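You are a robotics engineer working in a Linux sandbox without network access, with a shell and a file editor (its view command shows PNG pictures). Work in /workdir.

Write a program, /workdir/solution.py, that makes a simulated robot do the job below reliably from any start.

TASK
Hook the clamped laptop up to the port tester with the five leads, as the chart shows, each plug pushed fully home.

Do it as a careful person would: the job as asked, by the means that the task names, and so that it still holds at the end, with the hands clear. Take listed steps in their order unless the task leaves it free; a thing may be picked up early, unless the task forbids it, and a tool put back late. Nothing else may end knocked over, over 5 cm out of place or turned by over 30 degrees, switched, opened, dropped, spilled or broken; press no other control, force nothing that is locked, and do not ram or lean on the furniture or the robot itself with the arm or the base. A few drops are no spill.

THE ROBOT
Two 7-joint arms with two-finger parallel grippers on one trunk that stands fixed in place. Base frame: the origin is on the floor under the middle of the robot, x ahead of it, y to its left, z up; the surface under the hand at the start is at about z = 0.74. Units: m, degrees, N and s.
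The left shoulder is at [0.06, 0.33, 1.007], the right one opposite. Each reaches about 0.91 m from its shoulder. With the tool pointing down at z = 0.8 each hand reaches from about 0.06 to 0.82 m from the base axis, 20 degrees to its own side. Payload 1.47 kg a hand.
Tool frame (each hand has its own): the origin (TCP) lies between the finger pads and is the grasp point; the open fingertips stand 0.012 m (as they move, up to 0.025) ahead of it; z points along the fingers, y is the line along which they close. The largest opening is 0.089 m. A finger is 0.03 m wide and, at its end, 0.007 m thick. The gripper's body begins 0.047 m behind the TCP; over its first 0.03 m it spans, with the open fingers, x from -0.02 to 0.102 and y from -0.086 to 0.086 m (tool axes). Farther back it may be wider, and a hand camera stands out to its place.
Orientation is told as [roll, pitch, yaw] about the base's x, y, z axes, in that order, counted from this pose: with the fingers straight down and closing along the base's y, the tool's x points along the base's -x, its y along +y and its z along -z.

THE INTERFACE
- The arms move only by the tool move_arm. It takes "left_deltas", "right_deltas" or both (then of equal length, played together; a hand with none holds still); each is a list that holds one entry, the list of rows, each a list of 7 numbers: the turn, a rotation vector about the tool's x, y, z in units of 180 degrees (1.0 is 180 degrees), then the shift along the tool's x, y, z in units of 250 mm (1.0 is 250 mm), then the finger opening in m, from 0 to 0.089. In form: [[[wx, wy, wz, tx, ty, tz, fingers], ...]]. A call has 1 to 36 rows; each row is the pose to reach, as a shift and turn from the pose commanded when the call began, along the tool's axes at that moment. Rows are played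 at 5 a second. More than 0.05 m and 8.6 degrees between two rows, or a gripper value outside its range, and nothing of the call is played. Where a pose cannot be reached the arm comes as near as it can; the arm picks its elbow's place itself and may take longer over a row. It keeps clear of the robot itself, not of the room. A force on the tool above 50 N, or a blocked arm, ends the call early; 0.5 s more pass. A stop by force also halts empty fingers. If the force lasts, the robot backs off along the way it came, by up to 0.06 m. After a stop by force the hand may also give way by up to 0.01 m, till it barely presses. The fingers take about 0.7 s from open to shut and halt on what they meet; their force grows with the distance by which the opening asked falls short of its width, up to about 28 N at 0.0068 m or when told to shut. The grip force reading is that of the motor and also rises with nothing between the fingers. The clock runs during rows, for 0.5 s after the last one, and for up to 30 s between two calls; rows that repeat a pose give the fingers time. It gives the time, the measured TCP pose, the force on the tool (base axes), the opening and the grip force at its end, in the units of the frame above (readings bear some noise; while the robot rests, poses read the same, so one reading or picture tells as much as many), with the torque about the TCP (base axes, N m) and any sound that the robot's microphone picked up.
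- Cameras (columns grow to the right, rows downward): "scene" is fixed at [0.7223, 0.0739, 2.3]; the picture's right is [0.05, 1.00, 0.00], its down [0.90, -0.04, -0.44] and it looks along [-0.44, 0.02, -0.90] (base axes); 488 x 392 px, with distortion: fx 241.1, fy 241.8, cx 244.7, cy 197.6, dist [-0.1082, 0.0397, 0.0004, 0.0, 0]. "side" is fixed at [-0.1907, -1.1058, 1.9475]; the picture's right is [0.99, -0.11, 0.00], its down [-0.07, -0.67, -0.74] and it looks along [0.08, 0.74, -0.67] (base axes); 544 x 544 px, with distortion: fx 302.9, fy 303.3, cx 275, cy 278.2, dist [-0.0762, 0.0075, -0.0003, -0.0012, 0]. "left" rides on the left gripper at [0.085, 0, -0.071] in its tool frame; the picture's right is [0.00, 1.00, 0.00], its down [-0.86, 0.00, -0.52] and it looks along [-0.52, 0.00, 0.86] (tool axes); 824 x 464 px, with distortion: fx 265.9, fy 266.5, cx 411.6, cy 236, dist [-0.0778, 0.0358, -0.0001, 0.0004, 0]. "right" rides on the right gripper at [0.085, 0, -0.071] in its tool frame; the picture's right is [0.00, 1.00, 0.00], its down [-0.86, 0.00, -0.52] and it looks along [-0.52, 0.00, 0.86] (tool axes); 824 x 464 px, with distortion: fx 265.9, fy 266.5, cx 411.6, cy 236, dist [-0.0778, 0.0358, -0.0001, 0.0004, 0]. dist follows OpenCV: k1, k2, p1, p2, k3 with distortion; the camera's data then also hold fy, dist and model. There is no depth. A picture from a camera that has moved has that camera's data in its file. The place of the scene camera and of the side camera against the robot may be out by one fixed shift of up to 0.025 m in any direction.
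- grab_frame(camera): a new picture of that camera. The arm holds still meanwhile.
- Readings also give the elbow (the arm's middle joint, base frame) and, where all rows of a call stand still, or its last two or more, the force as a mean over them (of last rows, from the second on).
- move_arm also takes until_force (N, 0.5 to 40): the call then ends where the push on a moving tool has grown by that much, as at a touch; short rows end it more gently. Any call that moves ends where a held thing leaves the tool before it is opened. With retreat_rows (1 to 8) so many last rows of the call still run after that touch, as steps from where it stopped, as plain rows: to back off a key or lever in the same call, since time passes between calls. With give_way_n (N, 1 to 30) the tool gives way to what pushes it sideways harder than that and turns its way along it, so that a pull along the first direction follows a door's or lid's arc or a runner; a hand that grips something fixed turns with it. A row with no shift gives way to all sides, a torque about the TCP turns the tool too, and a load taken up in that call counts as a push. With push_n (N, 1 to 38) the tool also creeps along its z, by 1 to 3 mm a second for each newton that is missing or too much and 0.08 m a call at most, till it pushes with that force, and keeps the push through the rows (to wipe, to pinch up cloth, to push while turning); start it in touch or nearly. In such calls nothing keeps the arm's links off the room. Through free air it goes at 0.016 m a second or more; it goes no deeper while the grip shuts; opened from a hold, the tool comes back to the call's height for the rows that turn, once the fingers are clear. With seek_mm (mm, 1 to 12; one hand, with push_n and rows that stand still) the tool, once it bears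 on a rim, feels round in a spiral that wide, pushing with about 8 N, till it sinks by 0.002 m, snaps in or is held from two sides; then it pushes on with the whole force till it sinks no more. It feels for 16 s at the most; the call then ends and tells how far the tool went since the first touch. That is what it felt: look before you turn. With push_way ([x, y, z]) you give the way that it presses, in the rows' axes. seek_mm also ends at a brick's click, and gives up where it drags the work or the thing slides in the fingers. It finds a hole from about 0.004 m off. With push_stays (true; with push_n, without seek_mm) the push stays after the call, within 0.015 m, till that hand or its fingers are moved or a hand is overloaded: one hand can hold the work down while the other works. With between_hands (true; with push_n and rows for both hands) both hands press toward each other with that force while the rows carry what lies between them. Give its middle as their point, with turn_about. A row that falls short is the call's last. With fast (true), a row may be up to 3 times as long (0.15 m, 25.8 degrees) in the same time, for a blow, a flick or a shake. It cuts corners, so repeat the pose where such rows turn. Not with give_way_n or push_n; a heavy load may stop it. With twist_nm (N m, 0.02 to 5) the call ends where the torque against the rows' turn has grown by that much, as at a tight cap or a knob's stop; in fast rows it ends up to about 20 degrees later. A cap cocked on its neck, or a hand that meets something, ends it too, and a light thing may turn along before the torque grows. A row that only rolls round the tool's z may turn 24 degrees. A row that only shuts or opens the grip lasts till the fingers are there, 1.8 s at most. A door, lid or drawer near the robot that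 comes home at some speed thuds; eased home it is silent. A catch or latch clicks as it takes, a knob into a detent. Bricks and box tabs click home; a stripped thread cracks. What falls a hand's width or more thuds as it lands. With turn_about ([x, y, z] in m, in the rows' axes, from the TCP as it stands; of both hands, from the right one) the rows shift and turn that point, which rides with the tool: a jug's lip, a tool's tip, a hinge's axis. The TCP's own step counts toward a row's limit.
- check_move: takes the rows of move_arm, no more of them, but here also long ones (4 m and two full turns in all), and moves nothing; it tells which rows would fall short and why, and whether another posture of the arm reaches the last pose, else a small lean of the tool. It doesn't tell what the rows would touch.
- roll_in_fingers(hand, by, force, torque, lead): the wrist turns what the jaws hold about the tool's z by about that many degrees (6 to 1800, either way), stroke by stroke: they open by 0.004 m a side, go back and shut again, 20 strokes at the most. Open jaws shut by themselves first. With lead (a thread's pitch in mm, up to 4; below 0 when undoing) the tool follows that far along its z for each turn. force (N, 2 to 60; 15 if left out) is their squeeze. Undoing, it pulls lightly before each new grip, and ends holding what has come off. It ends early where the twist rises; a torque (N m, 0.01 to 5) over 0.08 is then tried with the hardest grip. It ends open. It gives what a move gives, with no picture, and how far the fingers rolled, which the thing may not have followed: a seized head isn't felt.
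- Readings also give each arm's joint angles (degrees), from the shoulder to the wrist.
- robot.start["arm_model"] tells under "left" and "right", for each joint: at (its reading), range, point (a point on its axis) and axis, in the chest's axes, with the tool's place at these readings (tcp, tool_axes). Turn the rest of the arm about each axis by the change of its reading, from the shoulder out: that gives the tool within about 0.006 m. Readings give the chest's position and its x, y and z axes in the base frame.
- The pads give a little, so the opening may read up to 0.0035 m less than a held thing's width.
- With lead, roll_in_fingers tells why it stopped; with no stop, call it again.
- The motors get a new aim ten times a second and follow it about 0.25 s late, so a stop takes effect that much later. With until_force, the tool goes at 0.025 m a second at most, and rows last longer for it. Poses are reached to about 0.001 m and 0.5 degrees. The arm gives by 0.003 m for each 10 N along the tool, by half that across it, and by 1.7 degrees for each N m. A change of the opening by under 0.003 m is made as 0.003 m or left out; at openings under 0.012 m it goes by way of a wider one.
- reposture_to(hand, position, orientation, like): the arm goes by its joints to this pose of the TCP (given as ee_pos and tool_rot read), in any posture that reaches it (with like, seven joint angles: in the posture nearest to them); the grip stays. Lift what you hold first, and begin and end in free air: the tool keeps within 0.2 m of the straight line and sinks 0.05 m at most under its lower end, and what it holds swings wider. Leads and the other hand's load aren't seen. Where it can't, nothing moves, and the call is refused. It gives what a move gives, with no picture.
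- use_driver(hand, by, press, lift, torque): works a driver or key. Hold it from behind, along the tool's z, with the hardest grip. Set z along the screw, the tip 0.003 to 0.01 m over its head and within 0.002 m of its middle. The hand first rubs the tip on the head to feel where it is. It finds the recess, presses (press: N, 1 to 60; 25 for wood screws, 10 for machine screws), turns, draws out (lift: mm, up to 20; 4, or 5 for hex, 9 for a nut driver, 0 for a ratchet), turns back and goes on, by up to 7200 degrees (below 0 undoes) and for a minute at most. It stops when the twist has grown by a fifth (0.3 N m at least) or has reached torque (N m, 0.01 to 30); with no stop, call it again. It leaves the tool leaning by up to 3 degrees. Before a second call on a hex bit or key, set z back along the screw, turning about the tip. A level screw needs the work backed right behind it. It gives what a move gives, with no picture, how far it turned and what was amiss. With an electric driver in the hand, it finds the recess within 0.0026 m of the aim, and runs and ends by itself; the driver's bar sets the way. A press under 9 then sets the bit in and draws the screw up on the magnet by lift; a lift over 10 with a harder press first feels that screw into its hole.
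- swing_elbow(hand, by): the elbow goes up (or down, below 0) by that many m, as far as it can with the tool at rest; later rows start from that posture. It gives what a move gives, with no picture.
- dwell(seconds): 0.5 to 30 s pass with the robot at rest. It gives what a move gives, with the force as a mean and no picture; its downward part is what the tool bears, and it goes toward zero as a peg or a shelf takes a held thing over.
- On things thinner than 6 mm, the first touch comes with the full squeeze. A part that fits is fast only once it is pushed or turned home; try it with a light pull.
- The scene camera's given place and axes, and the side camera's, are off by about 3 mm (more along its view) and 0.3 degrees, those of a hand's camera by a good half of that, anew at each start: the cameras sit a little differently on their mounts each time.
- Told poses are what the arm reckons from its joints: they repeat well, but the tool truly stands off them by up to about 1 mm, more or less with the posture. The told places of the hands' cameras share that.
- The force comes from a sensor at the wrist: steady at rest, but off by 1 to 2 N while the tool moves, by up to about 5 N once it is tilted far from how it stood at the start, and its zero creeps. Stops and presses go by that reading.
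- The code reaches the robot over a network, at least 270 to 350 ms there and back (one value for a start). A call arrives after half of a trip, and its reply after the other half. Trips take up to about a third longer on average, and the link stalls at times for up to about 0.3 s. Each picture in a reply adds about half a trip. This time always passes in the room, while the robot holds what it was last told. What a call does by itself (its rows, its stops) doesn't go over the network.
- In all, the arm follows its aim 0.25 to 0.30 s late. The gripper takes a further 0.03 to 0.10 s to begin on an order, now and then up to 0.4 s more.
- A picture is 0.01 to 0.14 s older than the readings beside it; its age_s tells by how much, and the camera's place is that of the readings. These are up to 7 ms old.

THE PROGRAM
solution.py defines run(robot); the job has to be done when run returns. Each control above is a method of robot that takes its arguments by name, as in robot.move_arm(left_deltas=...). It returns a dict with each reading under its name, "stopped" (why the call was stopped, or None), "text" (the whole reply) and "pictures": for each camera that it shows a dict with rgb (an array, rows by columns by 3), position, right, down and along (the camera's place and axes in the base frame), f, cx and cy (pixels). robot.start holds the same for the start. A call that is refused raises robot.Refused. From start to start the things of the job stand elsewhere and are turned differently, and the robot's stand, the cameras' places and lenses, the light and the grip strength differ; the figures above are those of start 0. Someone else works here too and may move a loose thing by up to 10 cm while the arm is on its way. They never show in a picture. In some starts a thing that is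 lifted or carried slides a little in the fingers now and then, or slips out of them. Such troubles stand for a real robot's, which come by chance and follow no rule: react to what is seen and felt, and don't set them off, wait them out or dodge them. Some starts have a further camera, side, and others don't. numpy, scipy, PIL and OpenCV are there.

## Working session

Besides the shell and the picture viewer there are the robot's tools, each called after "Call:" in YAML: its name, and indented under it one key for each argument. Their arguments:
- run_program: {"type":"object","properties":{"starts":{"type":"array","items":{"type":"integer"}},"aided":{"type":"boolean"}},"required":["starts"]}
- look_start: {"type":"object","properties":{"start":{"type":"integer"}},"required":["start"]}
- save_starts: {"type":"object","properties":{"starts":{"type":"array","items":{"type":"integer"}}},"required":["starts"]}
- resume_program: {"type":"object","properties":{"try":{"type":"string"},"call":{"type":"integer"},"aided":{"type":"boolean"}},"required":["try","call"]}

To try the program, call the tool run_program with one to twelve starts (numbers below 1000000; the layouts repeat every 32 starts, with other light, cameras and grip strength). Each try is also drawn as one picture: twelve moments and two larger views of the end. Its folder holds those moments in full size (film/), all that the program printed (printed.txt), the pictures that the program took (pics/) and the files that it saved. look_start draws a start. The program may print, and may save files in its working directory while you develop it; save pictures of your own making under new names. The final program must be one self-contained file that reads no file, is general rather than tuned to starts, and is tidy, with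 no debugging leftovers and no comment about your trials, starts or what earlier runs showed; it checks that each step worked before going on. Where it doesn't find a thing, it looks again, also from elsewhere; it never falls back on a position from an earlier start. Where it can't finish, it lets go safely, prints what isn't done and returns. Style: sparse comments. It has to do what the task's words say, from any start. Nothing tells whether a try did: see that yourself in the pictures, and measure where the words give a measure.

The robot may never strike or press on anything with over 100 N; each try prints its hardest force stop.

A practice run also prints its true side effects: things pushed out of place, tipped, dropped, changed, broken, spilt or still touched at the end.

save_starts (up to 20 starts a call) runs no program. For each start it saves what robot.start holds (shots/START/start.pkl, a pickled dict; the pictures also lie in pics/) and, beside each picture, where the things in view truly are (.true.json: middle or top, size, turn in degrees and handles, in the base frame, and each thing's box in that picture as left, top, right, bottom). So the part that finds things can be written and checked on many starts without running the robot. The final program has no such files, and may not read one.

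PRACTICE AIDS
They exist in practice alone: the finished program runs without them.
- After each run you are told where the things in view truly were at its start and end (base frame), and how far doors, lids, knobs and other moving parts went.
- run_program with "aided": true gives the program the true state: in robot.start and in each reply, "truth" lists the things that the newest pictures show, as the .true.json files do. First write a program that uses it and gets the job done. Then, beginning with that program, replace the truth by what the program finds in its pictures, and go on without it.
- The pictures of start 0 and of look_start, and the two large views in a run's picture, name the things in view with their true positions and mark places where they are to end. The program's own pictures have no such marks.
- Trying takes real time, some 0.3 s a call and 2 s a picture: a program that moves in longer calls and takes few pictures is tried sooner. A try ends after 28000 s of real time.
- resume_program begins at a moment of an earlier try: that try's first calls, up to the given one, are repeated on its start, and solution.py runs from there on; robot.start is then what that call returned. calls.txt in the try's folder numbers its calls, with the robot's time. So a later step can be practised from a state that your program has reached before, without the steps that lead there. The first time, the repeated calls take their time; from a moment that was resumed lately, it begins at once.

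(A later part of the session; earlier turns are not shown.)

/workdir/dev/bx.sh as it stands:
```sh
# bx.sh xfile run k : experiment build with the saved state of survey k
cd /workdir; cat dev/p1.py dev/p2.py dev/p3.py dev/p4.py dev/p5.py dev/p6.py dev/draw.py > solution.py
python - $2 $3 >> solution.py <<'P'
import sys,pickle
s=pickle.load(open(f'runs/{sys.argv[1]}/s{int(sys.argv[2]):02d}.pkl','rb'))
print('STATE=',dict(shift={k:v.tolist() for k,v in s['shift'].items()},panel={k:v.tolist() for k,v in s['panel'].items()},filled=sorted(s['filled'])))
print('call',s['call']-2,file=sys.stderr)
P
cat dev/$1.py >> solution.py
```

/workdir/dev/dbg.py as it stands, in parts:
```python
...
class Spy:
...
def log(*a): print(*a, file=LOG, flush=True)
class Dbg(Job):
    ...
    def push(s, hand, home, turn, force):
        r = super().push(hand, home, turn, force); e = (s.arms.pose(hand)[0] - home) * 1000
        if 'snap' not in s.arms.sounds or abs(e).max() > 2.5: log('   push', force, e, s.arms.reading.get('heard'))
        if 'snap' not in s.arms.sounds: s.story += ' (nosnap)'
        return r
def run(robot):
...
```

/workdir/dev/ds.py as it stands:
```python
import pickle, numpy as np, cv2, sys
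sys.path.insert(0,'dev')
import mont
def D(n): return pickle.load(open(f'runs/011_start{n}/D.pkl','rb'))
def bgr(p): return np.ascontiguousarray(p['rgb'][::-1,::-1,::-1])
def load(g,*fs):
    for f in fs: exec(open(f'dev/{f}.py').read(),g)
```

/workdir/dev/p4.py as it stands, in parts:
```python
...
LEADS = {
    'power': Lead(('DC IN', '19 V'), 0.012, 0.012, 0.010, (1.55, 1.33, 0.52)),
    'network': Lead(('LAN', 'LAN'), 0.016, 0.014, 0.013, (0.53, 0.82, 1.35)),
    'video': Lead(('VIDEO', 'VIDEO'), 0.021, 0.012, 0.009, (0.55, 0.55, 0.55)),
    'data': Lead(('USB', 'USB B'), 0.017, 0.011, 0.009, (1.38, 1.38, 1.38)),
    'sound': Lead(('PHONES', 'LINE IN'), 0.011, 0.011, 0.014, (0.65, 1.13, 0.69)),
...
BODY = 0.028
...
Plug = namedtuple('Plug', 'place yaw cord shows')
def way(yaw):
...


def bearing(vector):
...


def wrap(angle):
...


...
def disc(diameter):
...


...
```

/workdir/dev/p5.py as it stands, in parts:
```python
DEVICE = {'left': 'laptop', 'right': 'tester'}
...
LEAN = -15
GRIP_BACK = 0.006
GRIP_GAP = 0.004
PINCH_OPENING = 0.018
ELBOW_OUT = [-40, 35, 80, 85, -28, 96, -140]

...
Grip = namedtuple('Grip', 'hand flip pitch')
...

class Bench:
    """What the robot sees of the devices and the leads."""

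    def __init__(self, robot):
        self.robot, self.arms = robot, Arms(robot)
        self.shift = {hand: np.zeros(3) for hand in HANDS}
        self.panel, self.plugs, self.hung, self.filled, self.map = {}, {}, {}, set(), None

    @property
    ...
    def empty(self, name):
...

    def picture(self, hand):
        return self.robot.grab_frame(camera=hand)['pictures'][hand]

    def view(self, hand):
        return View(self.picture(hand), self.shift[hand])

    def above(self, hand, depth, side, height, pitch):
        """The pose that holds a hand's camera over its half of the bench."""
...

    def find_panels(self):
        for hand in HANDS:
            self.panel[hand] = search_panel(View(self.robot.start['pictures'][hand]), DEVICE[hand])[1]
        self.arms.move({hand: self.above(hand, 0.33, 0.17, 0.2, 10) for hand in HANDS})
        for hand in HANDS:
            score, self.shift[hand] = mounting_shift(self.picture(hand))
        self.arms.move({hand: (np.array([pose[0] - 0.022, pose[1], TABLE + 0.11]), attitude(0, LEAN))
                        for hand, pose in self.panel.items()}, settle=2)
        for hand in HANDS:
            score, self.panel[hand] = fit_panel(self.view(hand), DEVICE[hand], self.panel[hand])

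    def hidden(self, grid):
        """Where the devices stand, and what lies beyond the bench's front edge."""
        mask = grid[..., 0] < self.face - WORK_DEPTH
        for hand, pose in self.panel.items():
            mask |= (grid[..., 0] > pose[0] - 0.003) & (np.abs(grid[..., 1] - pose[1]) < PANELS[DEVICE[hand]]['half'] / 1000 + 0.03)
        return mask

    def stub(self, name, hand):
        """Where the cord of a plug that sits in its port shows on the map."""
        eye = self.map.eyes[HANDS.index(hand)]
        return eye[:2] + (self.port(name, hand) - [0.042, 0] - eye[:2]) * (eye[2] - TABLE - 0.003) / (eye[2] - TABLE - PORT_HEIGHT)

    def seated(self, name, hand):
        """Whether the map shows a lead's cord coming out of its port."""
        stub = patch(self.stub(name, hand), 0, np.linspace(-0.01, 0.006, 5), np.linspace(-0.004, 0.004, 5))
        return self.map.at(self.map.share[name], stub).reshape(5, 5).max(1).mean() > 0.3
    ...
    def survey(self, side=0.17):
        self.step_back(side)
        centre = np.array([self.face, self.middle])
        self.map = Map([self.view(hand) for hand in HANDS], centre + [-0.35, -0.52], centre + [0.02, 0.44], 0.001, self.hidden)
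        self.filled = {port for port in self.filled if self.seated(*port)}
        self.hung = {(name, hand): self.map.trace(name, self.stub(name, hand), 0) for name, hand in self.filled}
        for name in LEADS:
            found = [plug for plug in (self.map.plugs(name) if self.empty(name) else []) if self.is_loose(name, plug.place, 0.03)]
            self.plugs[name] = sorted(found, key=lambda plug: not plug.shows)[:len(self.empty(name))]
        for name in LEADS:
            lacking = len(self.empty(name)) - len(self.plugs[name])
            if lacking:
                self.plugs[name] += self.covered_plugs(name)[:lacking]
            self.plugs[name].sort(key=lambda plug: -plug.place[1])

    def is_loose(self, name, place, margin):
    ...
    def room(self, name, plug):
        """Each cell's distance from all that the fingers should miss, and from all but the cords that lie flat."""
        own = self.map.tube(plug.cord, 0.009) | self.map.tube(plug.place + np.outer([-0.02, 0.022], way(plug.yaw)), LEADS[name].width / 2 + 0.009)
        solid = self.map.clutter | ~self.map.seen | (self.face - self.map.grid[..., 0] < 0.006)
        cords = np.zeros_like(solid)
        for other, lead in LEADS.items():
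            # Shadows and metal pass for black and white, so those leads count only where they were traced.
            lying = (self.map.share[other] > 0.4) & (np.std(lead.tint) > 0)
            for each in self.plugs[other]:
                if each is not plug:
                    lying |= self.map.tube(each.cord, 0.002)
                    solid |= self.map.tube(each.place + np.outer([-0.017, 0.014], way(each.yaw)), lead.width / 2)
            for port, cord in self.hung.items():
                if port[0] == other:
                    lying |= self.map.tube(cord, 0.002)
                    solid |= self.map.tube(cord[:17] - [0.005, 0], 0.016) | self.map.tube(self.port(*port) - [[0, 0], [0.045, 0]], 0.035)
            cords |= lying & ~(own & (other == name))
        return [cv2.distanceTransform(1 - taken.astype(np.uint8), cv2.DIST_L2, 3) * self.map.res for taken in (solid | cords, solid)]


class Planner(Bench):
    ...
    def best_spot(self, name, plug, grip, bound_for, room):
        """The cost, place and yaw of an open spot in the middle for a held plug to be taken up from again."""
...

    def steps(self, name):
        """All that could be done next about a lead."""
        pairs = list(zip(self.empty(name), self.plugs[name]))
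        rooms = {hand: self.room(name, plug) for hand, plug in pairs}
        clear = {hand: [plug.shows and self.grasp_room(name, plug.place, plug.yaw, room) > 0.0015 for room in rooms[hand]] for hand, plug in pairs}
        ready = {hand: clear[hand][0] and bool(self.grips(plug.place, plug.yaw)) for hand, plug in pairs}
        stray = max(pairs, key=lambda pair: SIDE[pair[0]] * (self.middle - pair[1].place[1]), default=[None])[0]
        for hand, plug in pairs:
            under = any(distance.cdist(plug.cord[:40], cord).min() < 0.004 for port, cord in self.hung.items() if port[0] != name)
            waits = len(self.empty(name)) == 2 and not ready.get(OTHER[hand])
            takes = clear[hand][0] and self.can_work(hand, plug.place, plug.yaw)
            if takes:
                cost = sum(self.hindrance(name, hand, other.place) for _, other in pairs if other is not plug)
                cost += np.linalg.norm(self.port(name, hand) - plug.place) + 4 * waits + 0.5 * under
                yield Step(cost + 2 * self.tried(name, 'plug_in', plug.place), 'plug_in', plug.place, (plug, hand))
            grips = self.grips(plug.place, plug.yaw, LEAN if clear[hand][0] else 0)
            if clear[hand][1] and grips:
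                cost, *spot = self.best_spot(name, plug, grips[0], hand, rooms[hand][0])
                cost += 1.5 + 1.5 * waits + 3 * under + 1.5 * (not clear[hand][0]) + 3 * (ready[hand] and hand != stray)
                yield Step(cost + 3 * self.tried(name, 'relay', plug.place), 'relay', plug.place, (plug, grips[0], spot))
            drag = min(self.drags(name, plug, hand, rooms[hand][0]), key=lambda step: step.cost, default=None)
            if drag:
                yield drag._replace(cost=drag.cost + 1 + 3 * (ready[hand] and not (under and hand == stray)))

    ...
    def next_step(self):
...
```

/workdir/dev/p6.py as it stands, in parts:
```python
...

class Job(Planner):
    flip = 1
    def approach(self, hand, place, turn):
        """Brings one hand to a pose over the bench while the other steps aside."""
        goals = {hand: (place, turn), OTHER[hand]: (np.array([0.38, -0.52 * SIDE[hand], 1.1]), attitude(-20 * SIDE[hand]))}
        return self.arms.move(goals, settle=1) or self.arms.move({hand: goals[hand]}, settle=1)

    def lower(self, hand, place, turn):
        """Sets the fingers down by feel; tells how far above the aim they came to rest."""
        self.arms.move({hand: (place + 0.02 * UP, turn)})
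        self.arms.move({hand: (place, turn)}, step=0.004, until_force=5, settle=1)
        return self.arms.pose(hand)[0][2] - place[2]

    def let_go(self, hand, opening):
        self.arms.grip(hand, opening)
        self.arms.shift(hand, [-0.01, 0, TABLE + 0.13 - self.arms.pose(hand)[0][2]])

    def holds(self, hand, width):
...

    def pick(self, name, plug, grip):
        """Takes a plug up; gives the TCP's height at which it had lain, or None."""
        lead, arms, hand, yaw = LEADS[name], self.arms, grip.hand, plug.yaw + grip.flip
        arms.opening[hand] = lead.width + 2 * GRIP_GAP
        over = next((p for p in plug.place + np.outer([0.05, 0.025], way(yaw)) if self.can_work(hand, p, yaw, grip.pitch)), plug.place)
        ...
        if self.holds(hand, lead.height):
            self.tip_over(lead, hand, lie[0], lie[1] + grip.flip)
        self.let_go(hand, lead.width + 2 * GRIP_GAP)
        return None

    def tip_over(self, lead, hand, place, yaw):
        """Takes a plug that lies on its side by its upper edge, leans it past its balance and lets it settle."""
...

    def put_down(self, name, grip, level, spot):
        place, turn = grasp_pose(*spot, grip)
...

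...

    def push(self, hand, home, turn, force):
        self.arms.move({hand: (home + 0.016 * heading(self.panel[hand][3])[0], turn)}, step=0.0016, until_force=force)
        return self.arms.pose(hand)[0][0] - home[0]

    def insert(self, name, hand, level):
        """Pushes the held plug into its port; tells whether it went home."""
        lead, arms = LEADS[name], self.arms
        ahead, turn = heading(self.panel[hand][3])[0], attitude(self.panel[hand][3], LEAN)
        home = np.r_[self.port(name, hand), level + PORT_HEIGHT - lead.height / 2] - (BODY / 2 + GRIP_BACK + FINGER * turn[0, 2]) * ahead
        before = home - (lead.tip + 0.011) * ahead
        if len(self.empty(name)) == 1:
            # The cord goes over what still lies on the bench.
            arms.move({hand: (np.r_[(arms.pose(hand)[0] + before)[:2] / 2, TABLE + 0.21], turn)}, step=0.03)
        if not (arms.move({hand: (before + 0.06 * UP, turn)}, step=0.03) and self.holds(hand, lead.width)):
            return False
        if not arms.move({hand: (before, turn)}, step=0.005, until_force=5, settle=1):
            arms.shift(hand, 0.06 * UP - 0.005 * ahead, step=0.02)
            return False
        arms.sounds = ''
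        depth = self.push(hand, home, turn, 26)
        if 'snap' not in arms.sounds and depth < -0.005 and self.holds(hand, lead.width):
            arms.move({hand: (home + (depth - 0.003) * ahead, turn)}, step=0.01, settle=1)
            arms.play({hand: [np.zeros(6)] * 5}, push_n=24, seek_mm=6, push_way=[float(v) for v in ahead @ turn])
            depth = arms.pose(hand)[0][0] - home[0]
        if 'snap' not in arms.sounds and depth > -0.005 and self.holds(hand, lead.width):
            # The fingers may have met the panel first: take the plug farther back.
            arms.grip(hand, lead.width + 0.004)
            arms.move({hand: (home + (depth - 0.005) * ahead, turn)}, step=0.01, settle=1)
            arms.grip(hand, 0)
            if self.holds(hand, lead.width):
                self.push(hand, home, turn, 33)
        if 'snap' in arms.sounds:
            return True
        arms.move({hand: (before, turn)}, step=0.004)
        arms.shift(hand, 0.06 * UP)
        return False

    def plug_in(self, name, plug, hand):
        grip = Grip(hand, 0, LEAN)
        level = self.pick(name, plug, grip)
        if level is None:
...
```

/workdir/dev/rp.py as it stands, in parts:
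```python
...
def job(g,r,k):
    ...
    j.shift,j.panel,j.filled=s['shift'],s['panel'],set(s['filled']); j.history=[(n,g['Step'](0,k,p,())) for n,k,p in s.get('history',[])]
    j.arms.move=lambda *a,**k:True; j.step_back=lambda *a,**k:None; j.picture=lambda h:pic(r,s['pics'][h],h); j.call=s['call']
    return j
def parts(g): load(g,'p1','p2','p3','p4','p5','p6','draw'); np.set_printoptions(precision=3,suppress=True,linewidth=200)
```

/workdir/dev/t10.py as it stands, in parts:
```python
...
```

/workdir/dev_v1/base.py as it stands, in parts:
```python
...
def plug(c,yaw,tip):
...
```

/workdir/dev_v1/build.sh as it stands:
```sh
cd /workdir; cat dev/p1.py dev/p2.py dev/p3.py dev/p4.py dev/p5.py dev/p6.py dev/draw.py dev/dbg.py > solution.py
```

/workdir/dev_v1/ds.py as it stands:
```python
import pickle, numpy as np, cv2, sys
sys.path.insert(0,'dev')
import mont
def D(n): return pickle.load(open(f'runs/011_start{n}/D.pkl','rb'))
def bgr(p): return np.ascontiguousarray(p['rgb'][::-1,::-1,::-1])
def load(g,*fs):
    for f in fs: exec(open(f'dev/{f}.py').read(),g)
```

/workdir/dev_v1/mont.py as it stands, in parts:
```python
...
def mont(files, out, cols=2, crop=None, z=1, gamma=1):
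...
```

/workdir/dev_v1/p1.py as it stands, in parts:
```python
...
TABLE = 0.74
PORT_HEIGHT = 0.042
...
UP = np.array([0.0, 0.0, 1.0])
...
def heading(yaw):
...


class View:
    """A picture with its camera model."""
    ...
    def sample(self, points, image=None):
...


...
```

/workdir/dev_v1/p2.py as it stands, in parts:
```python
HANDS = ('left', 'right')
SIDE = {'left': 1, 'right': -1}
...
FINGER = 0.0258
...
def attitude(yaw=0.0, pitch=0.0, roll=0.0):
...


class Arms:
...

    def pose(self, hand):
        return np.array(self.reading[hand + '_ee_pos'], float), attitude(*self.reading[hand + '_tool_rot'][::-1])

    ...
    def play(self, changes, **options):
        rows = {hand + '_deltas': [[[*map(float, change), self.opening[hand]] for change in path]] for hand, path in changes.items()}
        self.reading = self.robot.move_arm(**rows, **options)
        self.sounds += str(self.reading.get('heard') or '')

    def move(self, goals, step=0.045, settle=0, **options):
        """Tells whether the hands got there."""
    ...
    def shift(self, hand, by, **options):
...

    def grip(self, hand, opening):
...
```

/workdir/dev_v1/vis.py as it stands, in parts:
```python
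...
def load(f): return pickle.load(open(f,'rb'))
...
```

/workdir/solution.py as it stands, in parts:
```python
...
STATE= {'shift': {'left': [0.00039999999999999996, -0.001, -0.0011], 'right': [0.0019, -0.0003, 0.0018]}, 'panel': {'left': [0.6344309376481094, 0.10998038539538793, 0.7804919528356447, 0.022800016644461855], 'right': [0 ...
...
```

View /workdir/v/a.png

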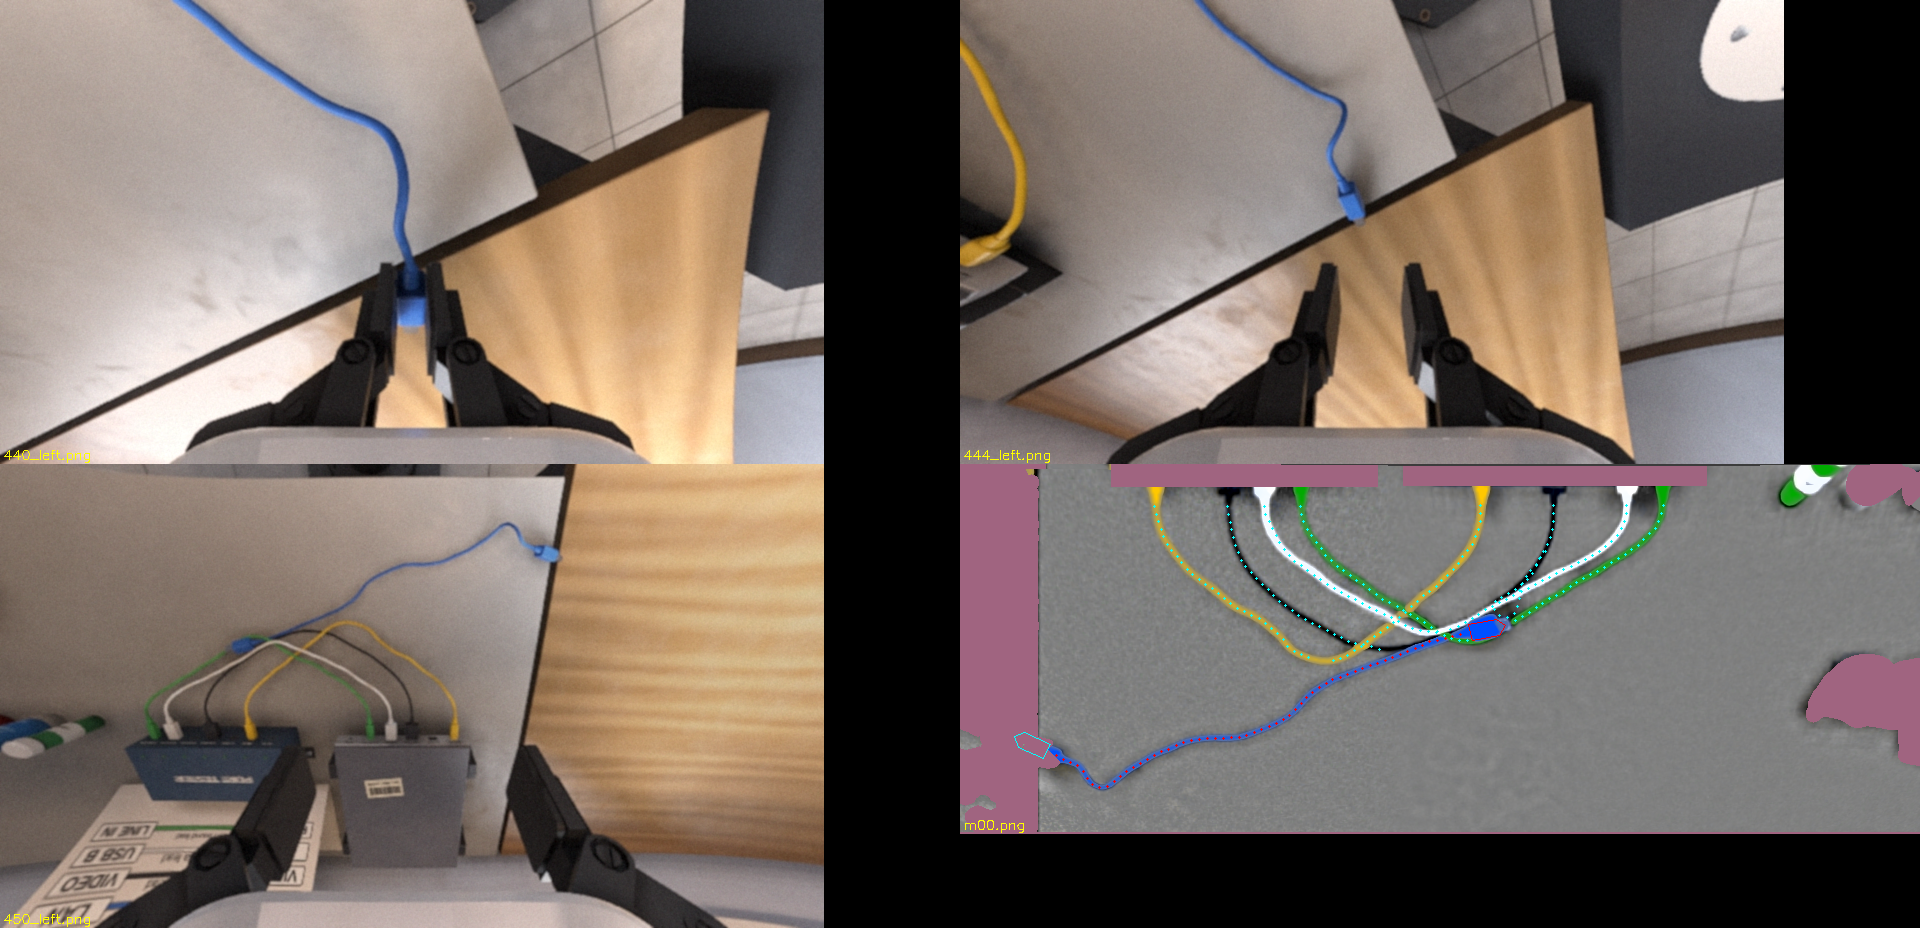

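```bash
cd /workdir && cat > dev/t17.py <<'E'
import sys; sys.path.insert(0,'dev')
from rp import *
parts(globals())
ims=[]
for a in sys.argv[1:]:
    r,ks=a.split(':')
    for k in ks.split(','):
        j=job(globals(),r,int(k)); v=j.view('right')
        X,Y=np.meshgrid(j.face-np.arange(0.0,0.36,0.001),j.middle-np.arange(0.1,0.65,0.001),indexing='ij')
        im=np.clip(v.sample(np.dstack([X,Y,np.full(X.shape,TABLE+.003)])),0,255).astype(np.uint8)[...,::-1].copy()
        cv2.putText(im,r[-7:]+':'+k,(3,15),0,.5,(0,255,255),1); ims.append(im)
mont.mont(ims,'v/a.png',3)
E
python dev/t17.py 018_start7:12,15,16,17,18,19
```

```text
(no output)
```

View /workdir/v/a.png

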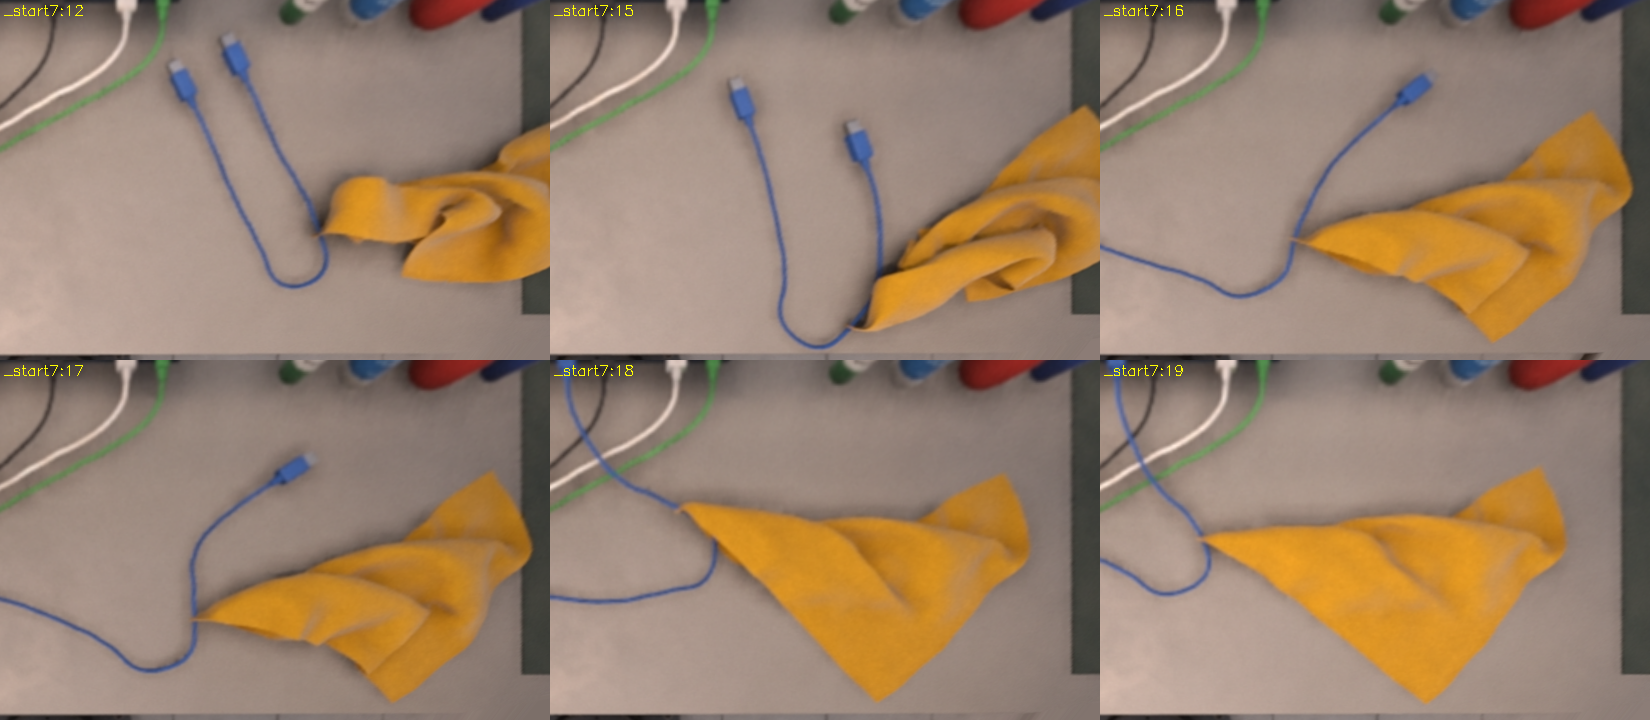

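```bash
cd /workdir && ls runs/018_start7/s2*.pkl && cat > dev/x8.py <<'E'

np.set_printoptions(precision=3,suppress=True,linewidth=200)
def restore(robot,s):
    j=Job(robot); j.shift={k:np.array(v) for k,v in s['shift'].items()}; j.panel={k:np.array(v) for k,v in s['panel'].items()}; j.filled=set(map(tuple,s['filled'])); return j
def run(robot):
    j=restore(robot,STATE); a=arms=j.arms; h='right'
    def see():
        r=robot.grab_frame(camera=h); t=[t for t in r['truth'] if 'cloth' in t['name']]; print(t and t[0]['centre'],a.reading[h+'_force'],a.reading[h+'_opening'],(a.reading['stopped'] or '')[:8],a.reading.get('heard')); return t and np.array(t[0]['centre'])
    j.survey(); c=see()
    p=c[:2]+[0,0.02]; a.opening[h]=0.05; turn=attitude(-90)
    j.approach(h,np.r_[p,TABLE+0.12],turn); see()
    print(j.lower(h,np.r_[p,TABLE+FINGER+0.001],turn)); a.grip(h,0); a.shift(h,0.015*UP); see()
    for i in range(5):
        a.shift(h,np.array([-0.015,-0.045,0]),step=0.005,until_force=5,settle=2); see()
        if a.reading['stopped']: break
    a.grip(h,0.05); a.shift(h,0.1*UP); j.survey(); see(); print(len(j.filled))
E
sh dev/bx.sh x8 018_start7 21
```

```text
runs/018_start7/s20.pkl
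runs/018_start7/s21.pklcall 287
```

Call:
resume_program:
  try: "018_start7"
  call: 287
  aided: true

```text
start 7: the program ran to its end; ended at 587 s after 21 calls; force stops 0; side effects: care cloth was pushed out of place; picture: runs/027_start7/film.png
truly, at the start (base frame, m): power lead middle [0.417, 0.219, 0.743]; power plug middle [0.549, 0.262, 0.746], turned -81.0 degrees; power plug middle [0.553, 0.2, 0.746], turned -83.0 degrees; network lead middle [0.492, -0.262, 0.743]; network plug middle [0.602, -0.176, 0.747], turned -64.0 degrees; network plug middle [0.628, -0.228, 0.747], turned -64.0 degrees; video lead middle [0.506, 0.069, 0.744]; video plug middle [0.618, 0.145, 0.746], turned -73.0 degrees; video plug middle [0.643, 0.092, 0.746], turned -71.0 degrees; data lead middle [0.526, 0.197, 0.744]; data plug middle [0.628, 0.277, 0.745], turned -71.0 degrees; data plug middle [0.666, 0.228, 0.745], turned -65.0 degrees; sound lead middle [0.46, 0.037, 0.744]; sound plug middle [0.6, 0.027, 0.746], turned -101.0 degrees; sound plug middle [0.584, -0.027, 0.745], turned -106.0 degrees; swab tube middle [0.675, -0.287, 0.784], turned -90.0 degrees
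truly, at the end (base frame, m): power lead middle [0.566, 0.175, 0.762]; power plug middle [0.67, 0.342, 0.782], turned -88.0 degrees; power plug middle [0.671, 0.016, 0.782], turned -90.0 degrees; network lead middle [0.517, 0.072, 0.752]; network plug middle [0.548, 0.273, 0.747], turned -32.0 degrees; network plug middle [0.672, -0.017, 0.782], turned -90.0 degrees; video lead middle [0.57, 0.113, 0.757]; video plug middle [0.67, 0.276, 0.781], turned -88.0 degrees; video plug middle [0.67, -0.05, 0.782], turned -91.0 degrees; data lead middle [0.58, 0.063, 0.764]; data plug middle [0.67, 0.243, 0.782], turned -89.0 degrees; data plug middle [0.67, -0.116, 0.782], turned -90.0 degrees; sound lead middle [0.58, 0.03, 0.762]; sound plug middle [0.673, 0.21, 0.782], turned -90.0 degrees; sound plug middle [0.673, -0.149, 0.782], turned -90.0 degrees; screen cloth middle [0.467, -0.176, 0.75], its own corners [[0.484, 0.006, 0.753], [0.469, -0.175, 0.741], [0.561, -0.324, 0.746], [0.336, -0.179, 0.741]], 44% lying open
[0.491, -0.102, 0.749] [-0.2, -0.4, -0.2] 0.0888  None
[0.491, -0.102, 0.749] [0.1, -0.2, -0.3] 0.05  None
0.0005999999999999339
[0.49, -0.1, 0.753] [0.0, -0.2, -0.5] 0.006  None
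[0.478, -0.141, 0.754] [0.3, 0.9, -0.6] 0.0048  None
[0.466, -0.177, 0.752] [0.4, -0.6, -0.5] 0.0048 stopped  pop
[0.467, -0.176, 0.75] [0.1, -0.3, -0.2] 0.0888  None
9
```

```bash
cd /workdir && python - <<'E'
def sub(f,*pairs):
    s=open(f).read()
    for a,b in pairs:
        assert s.count(a)==1,(f,a,s.count(a))
        s=s.replace(a,b)
    open(f,'w').write(s)
sub('dev/p2.py',
('''        self.reading = self.robot.move_arm(**rows, **options)
        self.sounds += str(self.reading.get('heard') or '')
''','''        self.reading = self.listen(self.robot.move_arm(**rows, **options))
'''),
('''    def pose(self, hand):''','''    def listen(self, reply):
        self.sounds += str(reply.get('heard') or '')
        return reply

    def picture(self, hand):
        return self.listen(self.robot.grab_frame(camera=hand))['pictures'][hand]

    def pose(self, hand):'''))
s=open('dev/p5.py').read()
a=s.index("    def find_panels(self):"); b=s.index("    def hidden(self, grid):")
s=s[:a]+'''    def find_panels(self):
        """Finds both rows of ports from afar, then measures them from close by; tells whether that worked."""
        pictures = self.robot.start['pictures']
        for x, y in ((0.45, 0.12), (0.38, 0.2), (0.52, 0.2), (0.45, 0.12)):
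            rough = {hand: search_panel(View(pictures[hand]), DEVICE[hand]) for hand in HANDS}
            gap = rough['left'][1] - rough['right'][1]
            if min(score for score, _ in rough.values()) > 0.3 and abs(gap[0]) < 0.05 and 0.2 < gap[1] < 0.45:
                self.panel = {hand: pose for hand, (_, pose) in rough.items()}
                if self.measure_panels():
                    return True
            self.arms.move({hand: (np.array([x, y * SIDE[hand], TABLE + 0.25]), attitude(0, LEAN)) for hand in HANDS}, settle=2)
            pictures = {hand: self.arms.picture(hand) for hand in HANDS}
        return False

    def measure_panels(self):
        self.arms.move({hand: self.above(hand, 0.33, 0.17, 0.2, 10) for hand in HANDS})
        for hand in HANDS:
            contrast, shift = mounting_shift(self.arms.picture(hand))
            self.shift[hand] = shift * (contrast > 0.1)
        self.arms.move({hand: (np.array([pose[0] - 0.022, pose[1], TABLE + 0.11]), attitude(0, LEAN))
                        for hand, pose in self.panel.items()}, settle=2)
        fits = {hand: fit_panel(self.view(hand), DEVICE[hand], self.panel[hand]) for hand in HANDS}
        self.panel = {hand: pose for hand, (_, pose) in fits.items()}
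        return min(share for share, _ in fits.values()) > 0.4

'''+s[b:]
open('dev/p5.py','w').write(s)
sub('dev/p5.py',
('''    def picture(self, hand):
        return self.robot.grab_frame(camera=hand)['pictures'][hand]

''',''),
("View(self.picture(hand), self.shift[hand])","View(self.arms.picture(hand), self.shift[hand])"),
('''            self.plugs[name].sort(key=lambda plug: -plug.place[1])
''','''            if len(self.plugs[name]) == 2 and bend(*self.plugs[name]) < 0:
                self.plugs[name].reverse()
'''),
('''class Bench:''','''def bend(first, second):
    """How far a cord turns left between its plugs once both point ahead; the laptop's plug comes first, or it would loop."""
    run = np.r_[[first.place], first.cord[:50], second.cord[:50][::-1], [second.place]]
    return wrap(np.diff(bearing(np.diff(run, axis=0).T))).sum() + wrap(first.yaw) - wrap(second.yaw)


class Bench:'''),
('''        solid = self.map.clutter | ~self.map.seen |''','''        bulky = cv2.dilate((self.map.clutter & ~self.hidden(self.map.grid)).astype(np.uint8), disc(0.024 / self.map.res)) > 0
        solid = bulky | self.map.clutter | ~self.map.seen |'''),
('''        pairs = list(zip(self.empty(name), self.plugs[name]))
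''','''        pairs = self.bound(name)
'''),
('''    def steps(self, name):''','''    def spare_spot(self, name, plug, grip):
        bound_for = next(hand for hand, each in self.bound(name) if each is plug)
        return self.best_spot(name, plug, grip, bound_for, self.room(name, plug)[0])[1:]

    def steps(self, name):'''),
('''    def view(self, hand):''','''    def bound(self, name):
        """A lead's loose plugs, each with the hand whose device it goes into."""
        hands, plugs = self.empty(name), self.plugs[name]
        if len(hands) > len(plugs) > 0 and bend(plugs[0], Plug(plugs[0].cord[-1] + 1e-3, 0, plugs[0].cord[:0], False)) < 0:
            hands = hands[::-1]
        return list(zip(hands, plugs))

    def view(self, hand):'''),
("ELBOW_OUT = [","MOST_STEPS = 60\nELBOW_OUT = ["),
)
s=open('dev/p5.py').read()
a=s.index("        if len(hands) > len(plugs) > 0"); b=s.index("        return list(zip(hands, plugs))")
s=s[:a]+'''        if len(hands) > len(plugs) > 0 and (plugs[0].cord[-1] - plugs[0].place) @ way(plugs[0].yaw + 90) > 0:
            hands.reverse()
'''+s[b:]
open('dev/p5.py','w').write(s)

s=open('dev/p6.py').read()
a=s.index("    def tip_over("); b=s.index("    def put_down(")
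s=s[:a]+'''    def tip_over(self, name, hand, lie, spot):
        """Takes a plug that lies on its side by its upper edge, and pushes it past its balance at an open spot."""
        lead, arms, (place, yaw) = LEADS[name], self.arms, spot
        self.leaning_to = -self.leaning_to
        leaning = attitude(yaw, 0, -52 * self.leaning_to)
        arms.grip(hand, lead.height + 2 * GRIP_GAP)
        arms.move({hand: (np.r_[lie[0], TABLE + lead.width - 0.005 + FINGER], attitude(lie[1]))}, step=0.01, settle=1)
        arms.grip(hand, 0)
        arms.shift(hand, 0.09 * UP)
        arms.move({hand: (np.r_[place, TABLE + 0.12], attitude(yaw))}, step=0.03)
        arms.move({hand: (np.r_[place, TABLE + 0.08] - FINGER * leaning[:, 2], leaning)})
        arms.move({hand: (np.r_[place, TABLE + 0.013] - FINGER * leaning[:, 2], leaning)}, step=0.004, until_force=4, settle=1)
        arms.grip(hand, lead.height + 0.003)
        arms.shift(hand, np.r_[0.025 * self.leaning_to * way(yaw + 90), 0], step=0.003, until_force=4)
        arms.move({hand: (arms.pose(hand)[0] + 0.08 * UP, attitude(yaw))})

'''+s[b:]
a=s.index("    def push(")
s=s[:a]+'''    def push(self, hand, home, turn, force):
        """Pushes straight at the panel; gives how far the tool has got beyond the plug's home."""
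        self.arms.move({hand: (home + 0.016 * heading(self.panel[hand][3])[0], turn)}, step=0.0016, until_force=force)
        return self.arms.pose(hand)[0][0] - home[0]

    def insert(self, name, hand, level):
        """Pushes the held plug into its port; tells whether it snapped home."""
        lead, arms = LEADS[name], self.arms
        ahead, turn = heading(self.panel[hand][3])[0], attitude(self.panel[hand][3], LEAN)
        home = np.r_[self.port(name, hand), level + PORT_HEIGHT - lead.height / 2] - (BODY / 2 + GRIP_BACK + FINGER * turn[0, 2]) * ahead
        before, snaps = home - (lead.tip + 0.011) * ahead, arms.sounds.count('snap')

        def pending():
            return arms.sounds.count('snap') == snaps and self.holds(hand, lead.width)

        if len(self.empty(name)) == 1:
            # The cord goes over what still lies on the bench.
            arms.move({hand: (np.r_[(arms.pose(hand)[0] + before)[:2] / 2, TABLE + 0.21], turn)}, step=0.03)
        if not (arms.move({hand: (before + 0.06 * UP, turn)}, step=0.03) and self.holds(hand, lead.width)):
            return False
        if arms.move({hand: (before, turn)}, step=0.005, until_force=5, settle=1):
            depth = self.push(hand, home, turn, 26)
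            if pending() and depth < -0.005:
                arms.move({hand: (home + (depth - 0.003) * ahead, turn)}, step=0.01, settle=1)
                arms.play({hand: [np.zeros(6)] * 5}, push_n=24, seek_mm=6, push_way=[float(v) for v in ahead @ turn])
                depth = arms.pose(hand)[0][0] - home[0]
            if pending() and depth > -0.005:
                # The fingers may have met the panel first: take the plug farther back.
                arms.grip(hand, lead.width + 0.004)
                arms.shift(hand, -0.005 * ahead, step=0.01, settle=1)
                arms.grip(hand, 0)
                if pending():
                    self.push(hand, arms.pose(hand)[0], turn, 33)
            if arms.sounds.count('snap') > snaps:
                self.seats[name, hand] = (arms.pose(hand)[0] - 0.006 * ahead, turn)
                return True
            arms.shift(hand, (before - arms.pose(hand)[0]) @ ahead * ahead, step=0.004)
        arms.shift(hand, 0.06 * UP - 0.005 * ahead, step=0.02)
        return False

    def plug_in(self, name, plug, hand):
        grip = Grip(hand, 0, LEAN)
        level = self.pick(name, plug, grip)
        if level is None:
            return
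        if self.insert(name, hand, level):
            self.filled.add((name, hand))
        elif self.arms.reading[hand + '_opening'] > 0.002:
            return self.put_down(name, grip, level, self.spare_spot(name, plug, grip))
        self.let_go(hand, LEADS[name].width + 2 * GRIP_GAP)

    def press_again(self, name, hand):
        place, turn = self.seats[name, hand]
        self.arms.opening[hand] = LEADS[name].width + 2 * GRIP_GAP
        if self.approach(hand, place + 0.07 * UP, turn) and self.arms.move({hand: (place, turn)}, step=0.005, until_force=5, settle=1):
            self.arms.grip(hand, 0)
            if self.holds(hand, LEADS[name].width):
                self.push(hand, place, turn, 26)
        self.let_go(hand, LEADS[name].width + 2 * GRIP_GAP)

    def drag(self, name, hand, start, end):
        arms, turn, level = self.arms, attitude(start[1]), TABLE + FINGER - 0.0003
        arms.opening[hand] = PINCH_OPENING
        if not self.approach(hand, np.r_[start[0], TABLE + 0.12], turn):
            return
        if self.lower(hand, np.r_[start[0], level], turn) < 0.0025 and 0.001 < arms.grip(hand, 0) < 0.005:
            arms.move({hand: (np.r_[0.9 * start[0] + 0.1 * end[0], level + 0.008], turn)}, step=0.01)
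            arms.move({hand: (np.r_[end[0], level + 0.008], attitude(end[1]))}, step=0.008, until_force=5)
        self.let_go(hand, PINCH_OPENING)

    def look_for_step(self):
        for side in (0.17, 0.27, 0.12):
            self.survey(side)
            name, step = self.next_step()
            if step or not any(map(self.empty, LEADS)):
                break
        return name, step

    def work(self):
        pops = 0
        for _ in range(MOST_STEPS):
            name, step = self.look_for_step()
            if step:
                self.history.append((name, step))
                getattr(self, step.kind)(name, *step.details)
            elif self.arms.sounds.count('pop') > pops:
                # A plug may have come out of its latch and still sit in its port.
                pops = self.arms.sounds.count('pop')
                for port in sorted(self.filled):
                    self.press_again(*port)
            else:
                return
        self.survey()

    def stand_down(self):
        """Sets down what a hand still holds, and raises both hands."""
        for hand in HANDS:
            if self.arms.opening[hand] == 0:
                self.arms.shift(hand, (TABLE + FINGER - self.arms.pose(hand)[0][2]) * UP, step=0.004, until_force=4)
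                self.let_go(hand, self.arms.reading[hand + '_opening'] + 2 * GRIP_GAP)
            self.arms.shift(hand, max(0, TABLE + 0.25 - self.arms.pose(hand)[0][2]) * UP)


def run(robot):
    job = Job(robot)
    try:
        if job.find_panels():
            job.work()
        else:
            print('The ports were not found.')
    except robot.Refused as refusal:
        print('A move was refused:', refusal)
    finally:
        job.stand_down()
    for name, lead in LEADS.items():
        for hand in job.empty(name):
            print(f'Not done: the {name} lead is not in the {DEVICE[hand]}, port {lead.ports[hand == "right"]}.')
'''
s=s.replace("class Job(Planner):\n    flip = 1\n",'''class Job(Planner):
    """Carries the steps out."""

    def __init__(self, robot):
        super().__init__(robot)
        self.seats, self.leaning_to = {}, 1

''')
s=s.replace('''            self.tip_over(lead, hand, lie[0], lie[1] + grip.flip)
''','''            place, facing = self.spare_spot(name, plug, grip)
            self.tip_over(name, hand, (lie[0], lie[1] + grip.flip), (place, facing + grip.flip))
''')
open('dev/p6.py','w').write(s)
sub('dev/dbg.py',
('''        if 'snap' not in s.arms.sounds or abs(e).max() > 2.5: log('   push', force, e, s.arms.reading.get('heard'))
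        if 'snap' not in s.arms.sounds: s.story += ' (nosnap)'
''','''        ok = 'snap' in str(s.arms.reading.get('heard'))
        if not ok or abs(e).max() > 2.5: log('   push', force, e, s.arms.reading.get('heard'))
        if not ok: s.story += ' (nosnap)'
'''),
('''def run(robot):
    j = Dbg(Spy(robot))
    try: j.work()
    except Exception: log(traceback.format_exc()); j.story += ' EXC'
''','''    def tip_over(s, *a): s.story += '(tip)'; return super().tip_over(*a)
    def press_again(s, *a): s.story += ' P'; return super().press_again(*a)
def logged(f, pick):
    def g(*a):
        r = f(*a); log('   ', f.__name__, '%.2f' % r[pick], r[1] * 1000 if f.__name__ == 'mounting_shift' else ''); return r
    return g
search_panel, fit_panel, mounting_shift, fit_plug = logged(search_panel, 0), logged(fit_panel, 0), logged(mounting_shift, 0), logged(fit_plug, 2)
def run(robot):
    j = Dbg(Spy(robot))
    try: j.find_panels() and j.work(); j.stand_down()
    except Exception: log(traceback.format_exc()); j.story += ' EXC'
'''))
sub('dev/rp.py',("j.picture=lambda h","j.arms.picture=lambda h"))
E
python dev/t10.py 018_start4:0,13,14,15 018_start0:4,7 018_start9:3,5,11
python - <<'E'
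import sys; sys.path.insert(0,'dev')
from rp import *
parts(globals())
for r in ['018_start0','018_start2','018_start4','018_start7','018_start8','018_start9','020_start39','020_start42','020_start43','020_start44','020_start45','020_start46','020_start47']:
    out=[]
    for h,n in (('left',0),('right',1)):
        f=f'runs/{r}/pics/000_{h}.png'; p=json.load(open(f+'.json')); p['rgb']=cv2.imread(f+'.png')[...,::-1]
        sc,pose=search_panel(View(p),DEVICE[h])
        fs=sorted((f for f in glob.glob(f'runs/{r}/pics/*{h}.png') if '/000_' not in f),key=lambda f:int(f.split('/')[-1].split('_')[0]))
        ps=[]
        for f in fs[:2]: p=json.load(open(f+'.json')); p['rgb']=cv2.imread(f)[...,::-1]; ps.append(p)
        c,sh=mounting_shift(ps[0]); s2,pose2=fit_panel(View(ps[1],sh),DEVICE[h],pose)
        bad=fit_panel(View(ps[1],sh),DEVICE[h],pose+[0,0.033,0,0])[0]
        out+=[sc,c,s2,bad]
    print(r,np.array(out))
E
```

```text
_start4 0  plug_in video c0.2 (0.12 0.04 -21) left 1.2 2.1
_start4 13  drag network c4.4 right (0.11 -0.28 -71)>(0.20 -0.16 -56) 0.6 2.5
_start4 14  drag network c4.1 right (0.21 -0.22 -85)>(0.22 -0.19 -80) 0.6 2.4
_start4 15  drag network c1.1 right (0.23 -0.02 53)>(0.24 0.01 -73) 0.6 2.0
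_start0 4  drag video c2.0 left (0.28 0.18 58)>(0.25 0.20 92) 1.1 0.4
_start0 7  plug_in video c0.5 (0.30 0.21 -120) right 1.1 1.0
_start9 3  drag video c1.2 right (0.28 -0.12 -3)>(0.30 -0.24 -97) 1.0 2.5
_start9 5  drag video c1.2 right (0.18 -0.16 33)>(0.27 -0.22 33) 1.1 1.7
_start9 11  drag power c1.6 left (0.17 -0.13 68)>(0.26 -0.28 70) 0.9 3.0Traceback (most recent call last):
  File "<stdin>", line 7, in <module>
FileNotFoundError: [Errno 2] No such file or directory: 'runs/018_start0/pics/000_left.png.json'
```

```bash
cd /workdir && ls runs/018_start0/pics | head -5; ls shots | tr '\n' ' '; python - <<'E'
import sys; sys.path.insert(0,'dev')
from rp import *
parts(globals())
for r in ['018_start0','018_start2','018_start4','018_start7','018_start8','018_start9','020_start39','020_start42','020_start43','020_start44','020_start45','020_start46','020_start47']:
    out=[]
    pan=pickle.load(open(f'runs/{r}/'+('s00.pkl' if r<'02' else 'N.pkl'),'rb'))['panel']
    for h,n in (('left',0),('right',1)):
        pose=pan[h]
        fs=sorted((f for f in glob.glob(f'runs/{r}/pics/*{h}.png') if '/000_' not in f),key=lambda f:int(f.split('/')[-1].split('_')[0]))
        ps=[]
        for f in fs[:2]: p=json.load(open(f+'.json')); p['rgb']=cv2.imread(f)[...,::-1]; ps.append(p)
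        c,sh=mounting_shift(ps[0]); s2,pose2=fit_panel(View(ps[1],sh),DEVICE[h],pose)
        bad=fit_panel(View(ps[1],sh),DEVICE[h],pose+[0,0.033,0,0])[0]
        out+=[c,s2,bad]
    print(r,np.array(out))
import os
print([[round(search_panel(View(pickle.load(open(f'shots/{s}/start.pkl','rb'))['pictures'][h]),DEVICE[h])[0],2) for h in HANDS] for s in sorted(os.listdir('shots'))])
E
```

```text
000_left.json
000_left.png
000_right.json
000_right.png
000_scene.json
0 1 10 11 12 13 14 15 2 3 4 5 6 7 8 9 Traceback (most recent call last):
  File "<stdin>", line 11, in <module>
FileNotFoundError: [Errno 2] No such file or directory: 'runs/018_start0/pics/002_left.png.json'
```

```bash
cd /workdir && sed -n 3,8p dev/rp.py | cut -c1-250; python - <<'E'
import sys; sys.path.insert(0,'dev')
from rp import *
parts(globals())
for r in ['018_start0','018_start2','018_start4','018_start7','018_start8','018_start9','020_start39','020_start42','020_start43','020_start44','020_start45','020_start46','020_start47']:
    out=[]
    pan=pickle.load(open(f'runs/{r}/'+('s00.pkl' if r<'02' else 'N.pkl'),'rb'))['panel']
    for h,n in (('left',0),('right',1)):
        pose=pan[h]
        fs=sorted((f for f in glob.glob(f'runs/{r}/pics/*{h}.png') if '/000_' not in f),key=lambda f:int(f.split('/')[-1].split('_')[0]))
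        ps=[]
        for f in fs[:2]: p=json.load(open(f[:-4]+'.json')); p['rgb']=cv2.imread(f)[...,::-1]; ps.append(p)
        c,sh=mounting_shift(ps[0]); s2,pose2=fit_panel(View(ps[1],sh),DEVICE[h],pose)
        bad=fit_panel(View(ps[1],sh),DEVICE[h],pose+[0,0.033,0,0])[0]
        out+=[c,s2,bad]
    print(r,np.array(out))
import os
print([[round(search_panel(View(pickle.load(open(f'shots/{s}/start.pkl','rb'))['pictures'][h]),DEVICE[h])[0],2) for h in HANDS] for s in sorted(os.listdir('shots'))])
E
```

```text
def pic(r,n,h):
    g=[int(l.split()[0]) for l in open(f'runs/{r}/calls.txt') if 'grab' in l]
    fs=sorted((f[:-4] for f in glob.glob(f'runs/{r}/pics/*.png') if '/000_' not in f),key=lambda f:int(f.split('/')[-1].split('_')[0]))
    f=fs[next(i for i,c in enumerate(g) if c>=n)]; assert f.endswith(h),f; p=json.load(open(f+'.json')); p['rgb']=cv2.imread(f+'.png')[...,::-1]; return p
class R: start={}
def job(g,r,k):
018_start0 [0.538 0.938 0.432 0.383 0.857 0.491]
018_start2 [0.466 0.941 0.421 0.395 0.842 0.49 ]
018_start4 [0.344 0.909 0.435 0.427 0.839 0.464]
018_start7 [0.557 0.925 0.445 0.344 0.855 0.493]
018_start8 [0.374 0.913 0.412 0.485 0.849 0.479]
018_start9 [0.473 0.948 0.425 0.419 0.844 0.476]
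020_start39 [0.541 0.945 0.418 0.399 0.846 0.473]
020_start42 [0.54  0.939 0.414 0.442 0.858 0.487]
020_start43 [0.555 0.929 0.444 0.436 0.462 0.254]
020_start44 [0.557 0.944 0.428 0.478 0.853 0.489]
020_start45 [0.479 0.93  0.42  0.417 0.852 0.487]
020_start46 [0.5   0.939 0.435 0.357 0.855 0.512]
020_start47 [0.565 0.935 0.423 0.338 0.853 0.499]
[[0.89, 0.91], [0.89, 0.87], [0.79, 0.91], [0.82, 0.81], [0.76, 0.88], [0.84, 0.89], [0.83, 0.81], [0.87, 0.86], [0.64, 0.8], [0.8, 0.89], [0.67, 0.94], [0.83, 0.93], [0.9, 0.87], [0.8, 0.88], [0.69, 0.93], [0.88, 0.94]]
```

```bash
cd /workdir && python - <<'E'
import sys; sys.path.insert(0,'dev')
from rp import *
parts(globals())
ims=[]
for r in ['020_start43','020_start44']:
    d=pickle.load(open(f'runs/{r}/N.pkl','rb')); print(d['panel'],d['shift']); h='right'
    fs=sorted((f for f in glob.glob(f'runs/{r}/pics/*{h}.png') if '/000_' not in f),key=lambda f:int(f.split('/')[-1].split('_')[0]))
    ims.append(fs[1])
mont.mont(ims,'v/a.png',2)
E
```

```text
{'left': array([ 0.735,  0.111,  0.781, -0.032]), 'right': array([ 0.735, -0.168,  0.781, -0.138])} {'left': array([ 0.   , -0.001, -0.   ]), 'right': array([ 0.   , -0.001,  0.   ])}
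{'left': array([ 0.735,  0.161,  0.78 , -0.185]), 'right': array([ 0.734, -0.149,  0.781, -0.121])} {'left': array([ 0.   , -0.001,  0.003]), 'right': array([0.001, 0.   , 0.001])}
```

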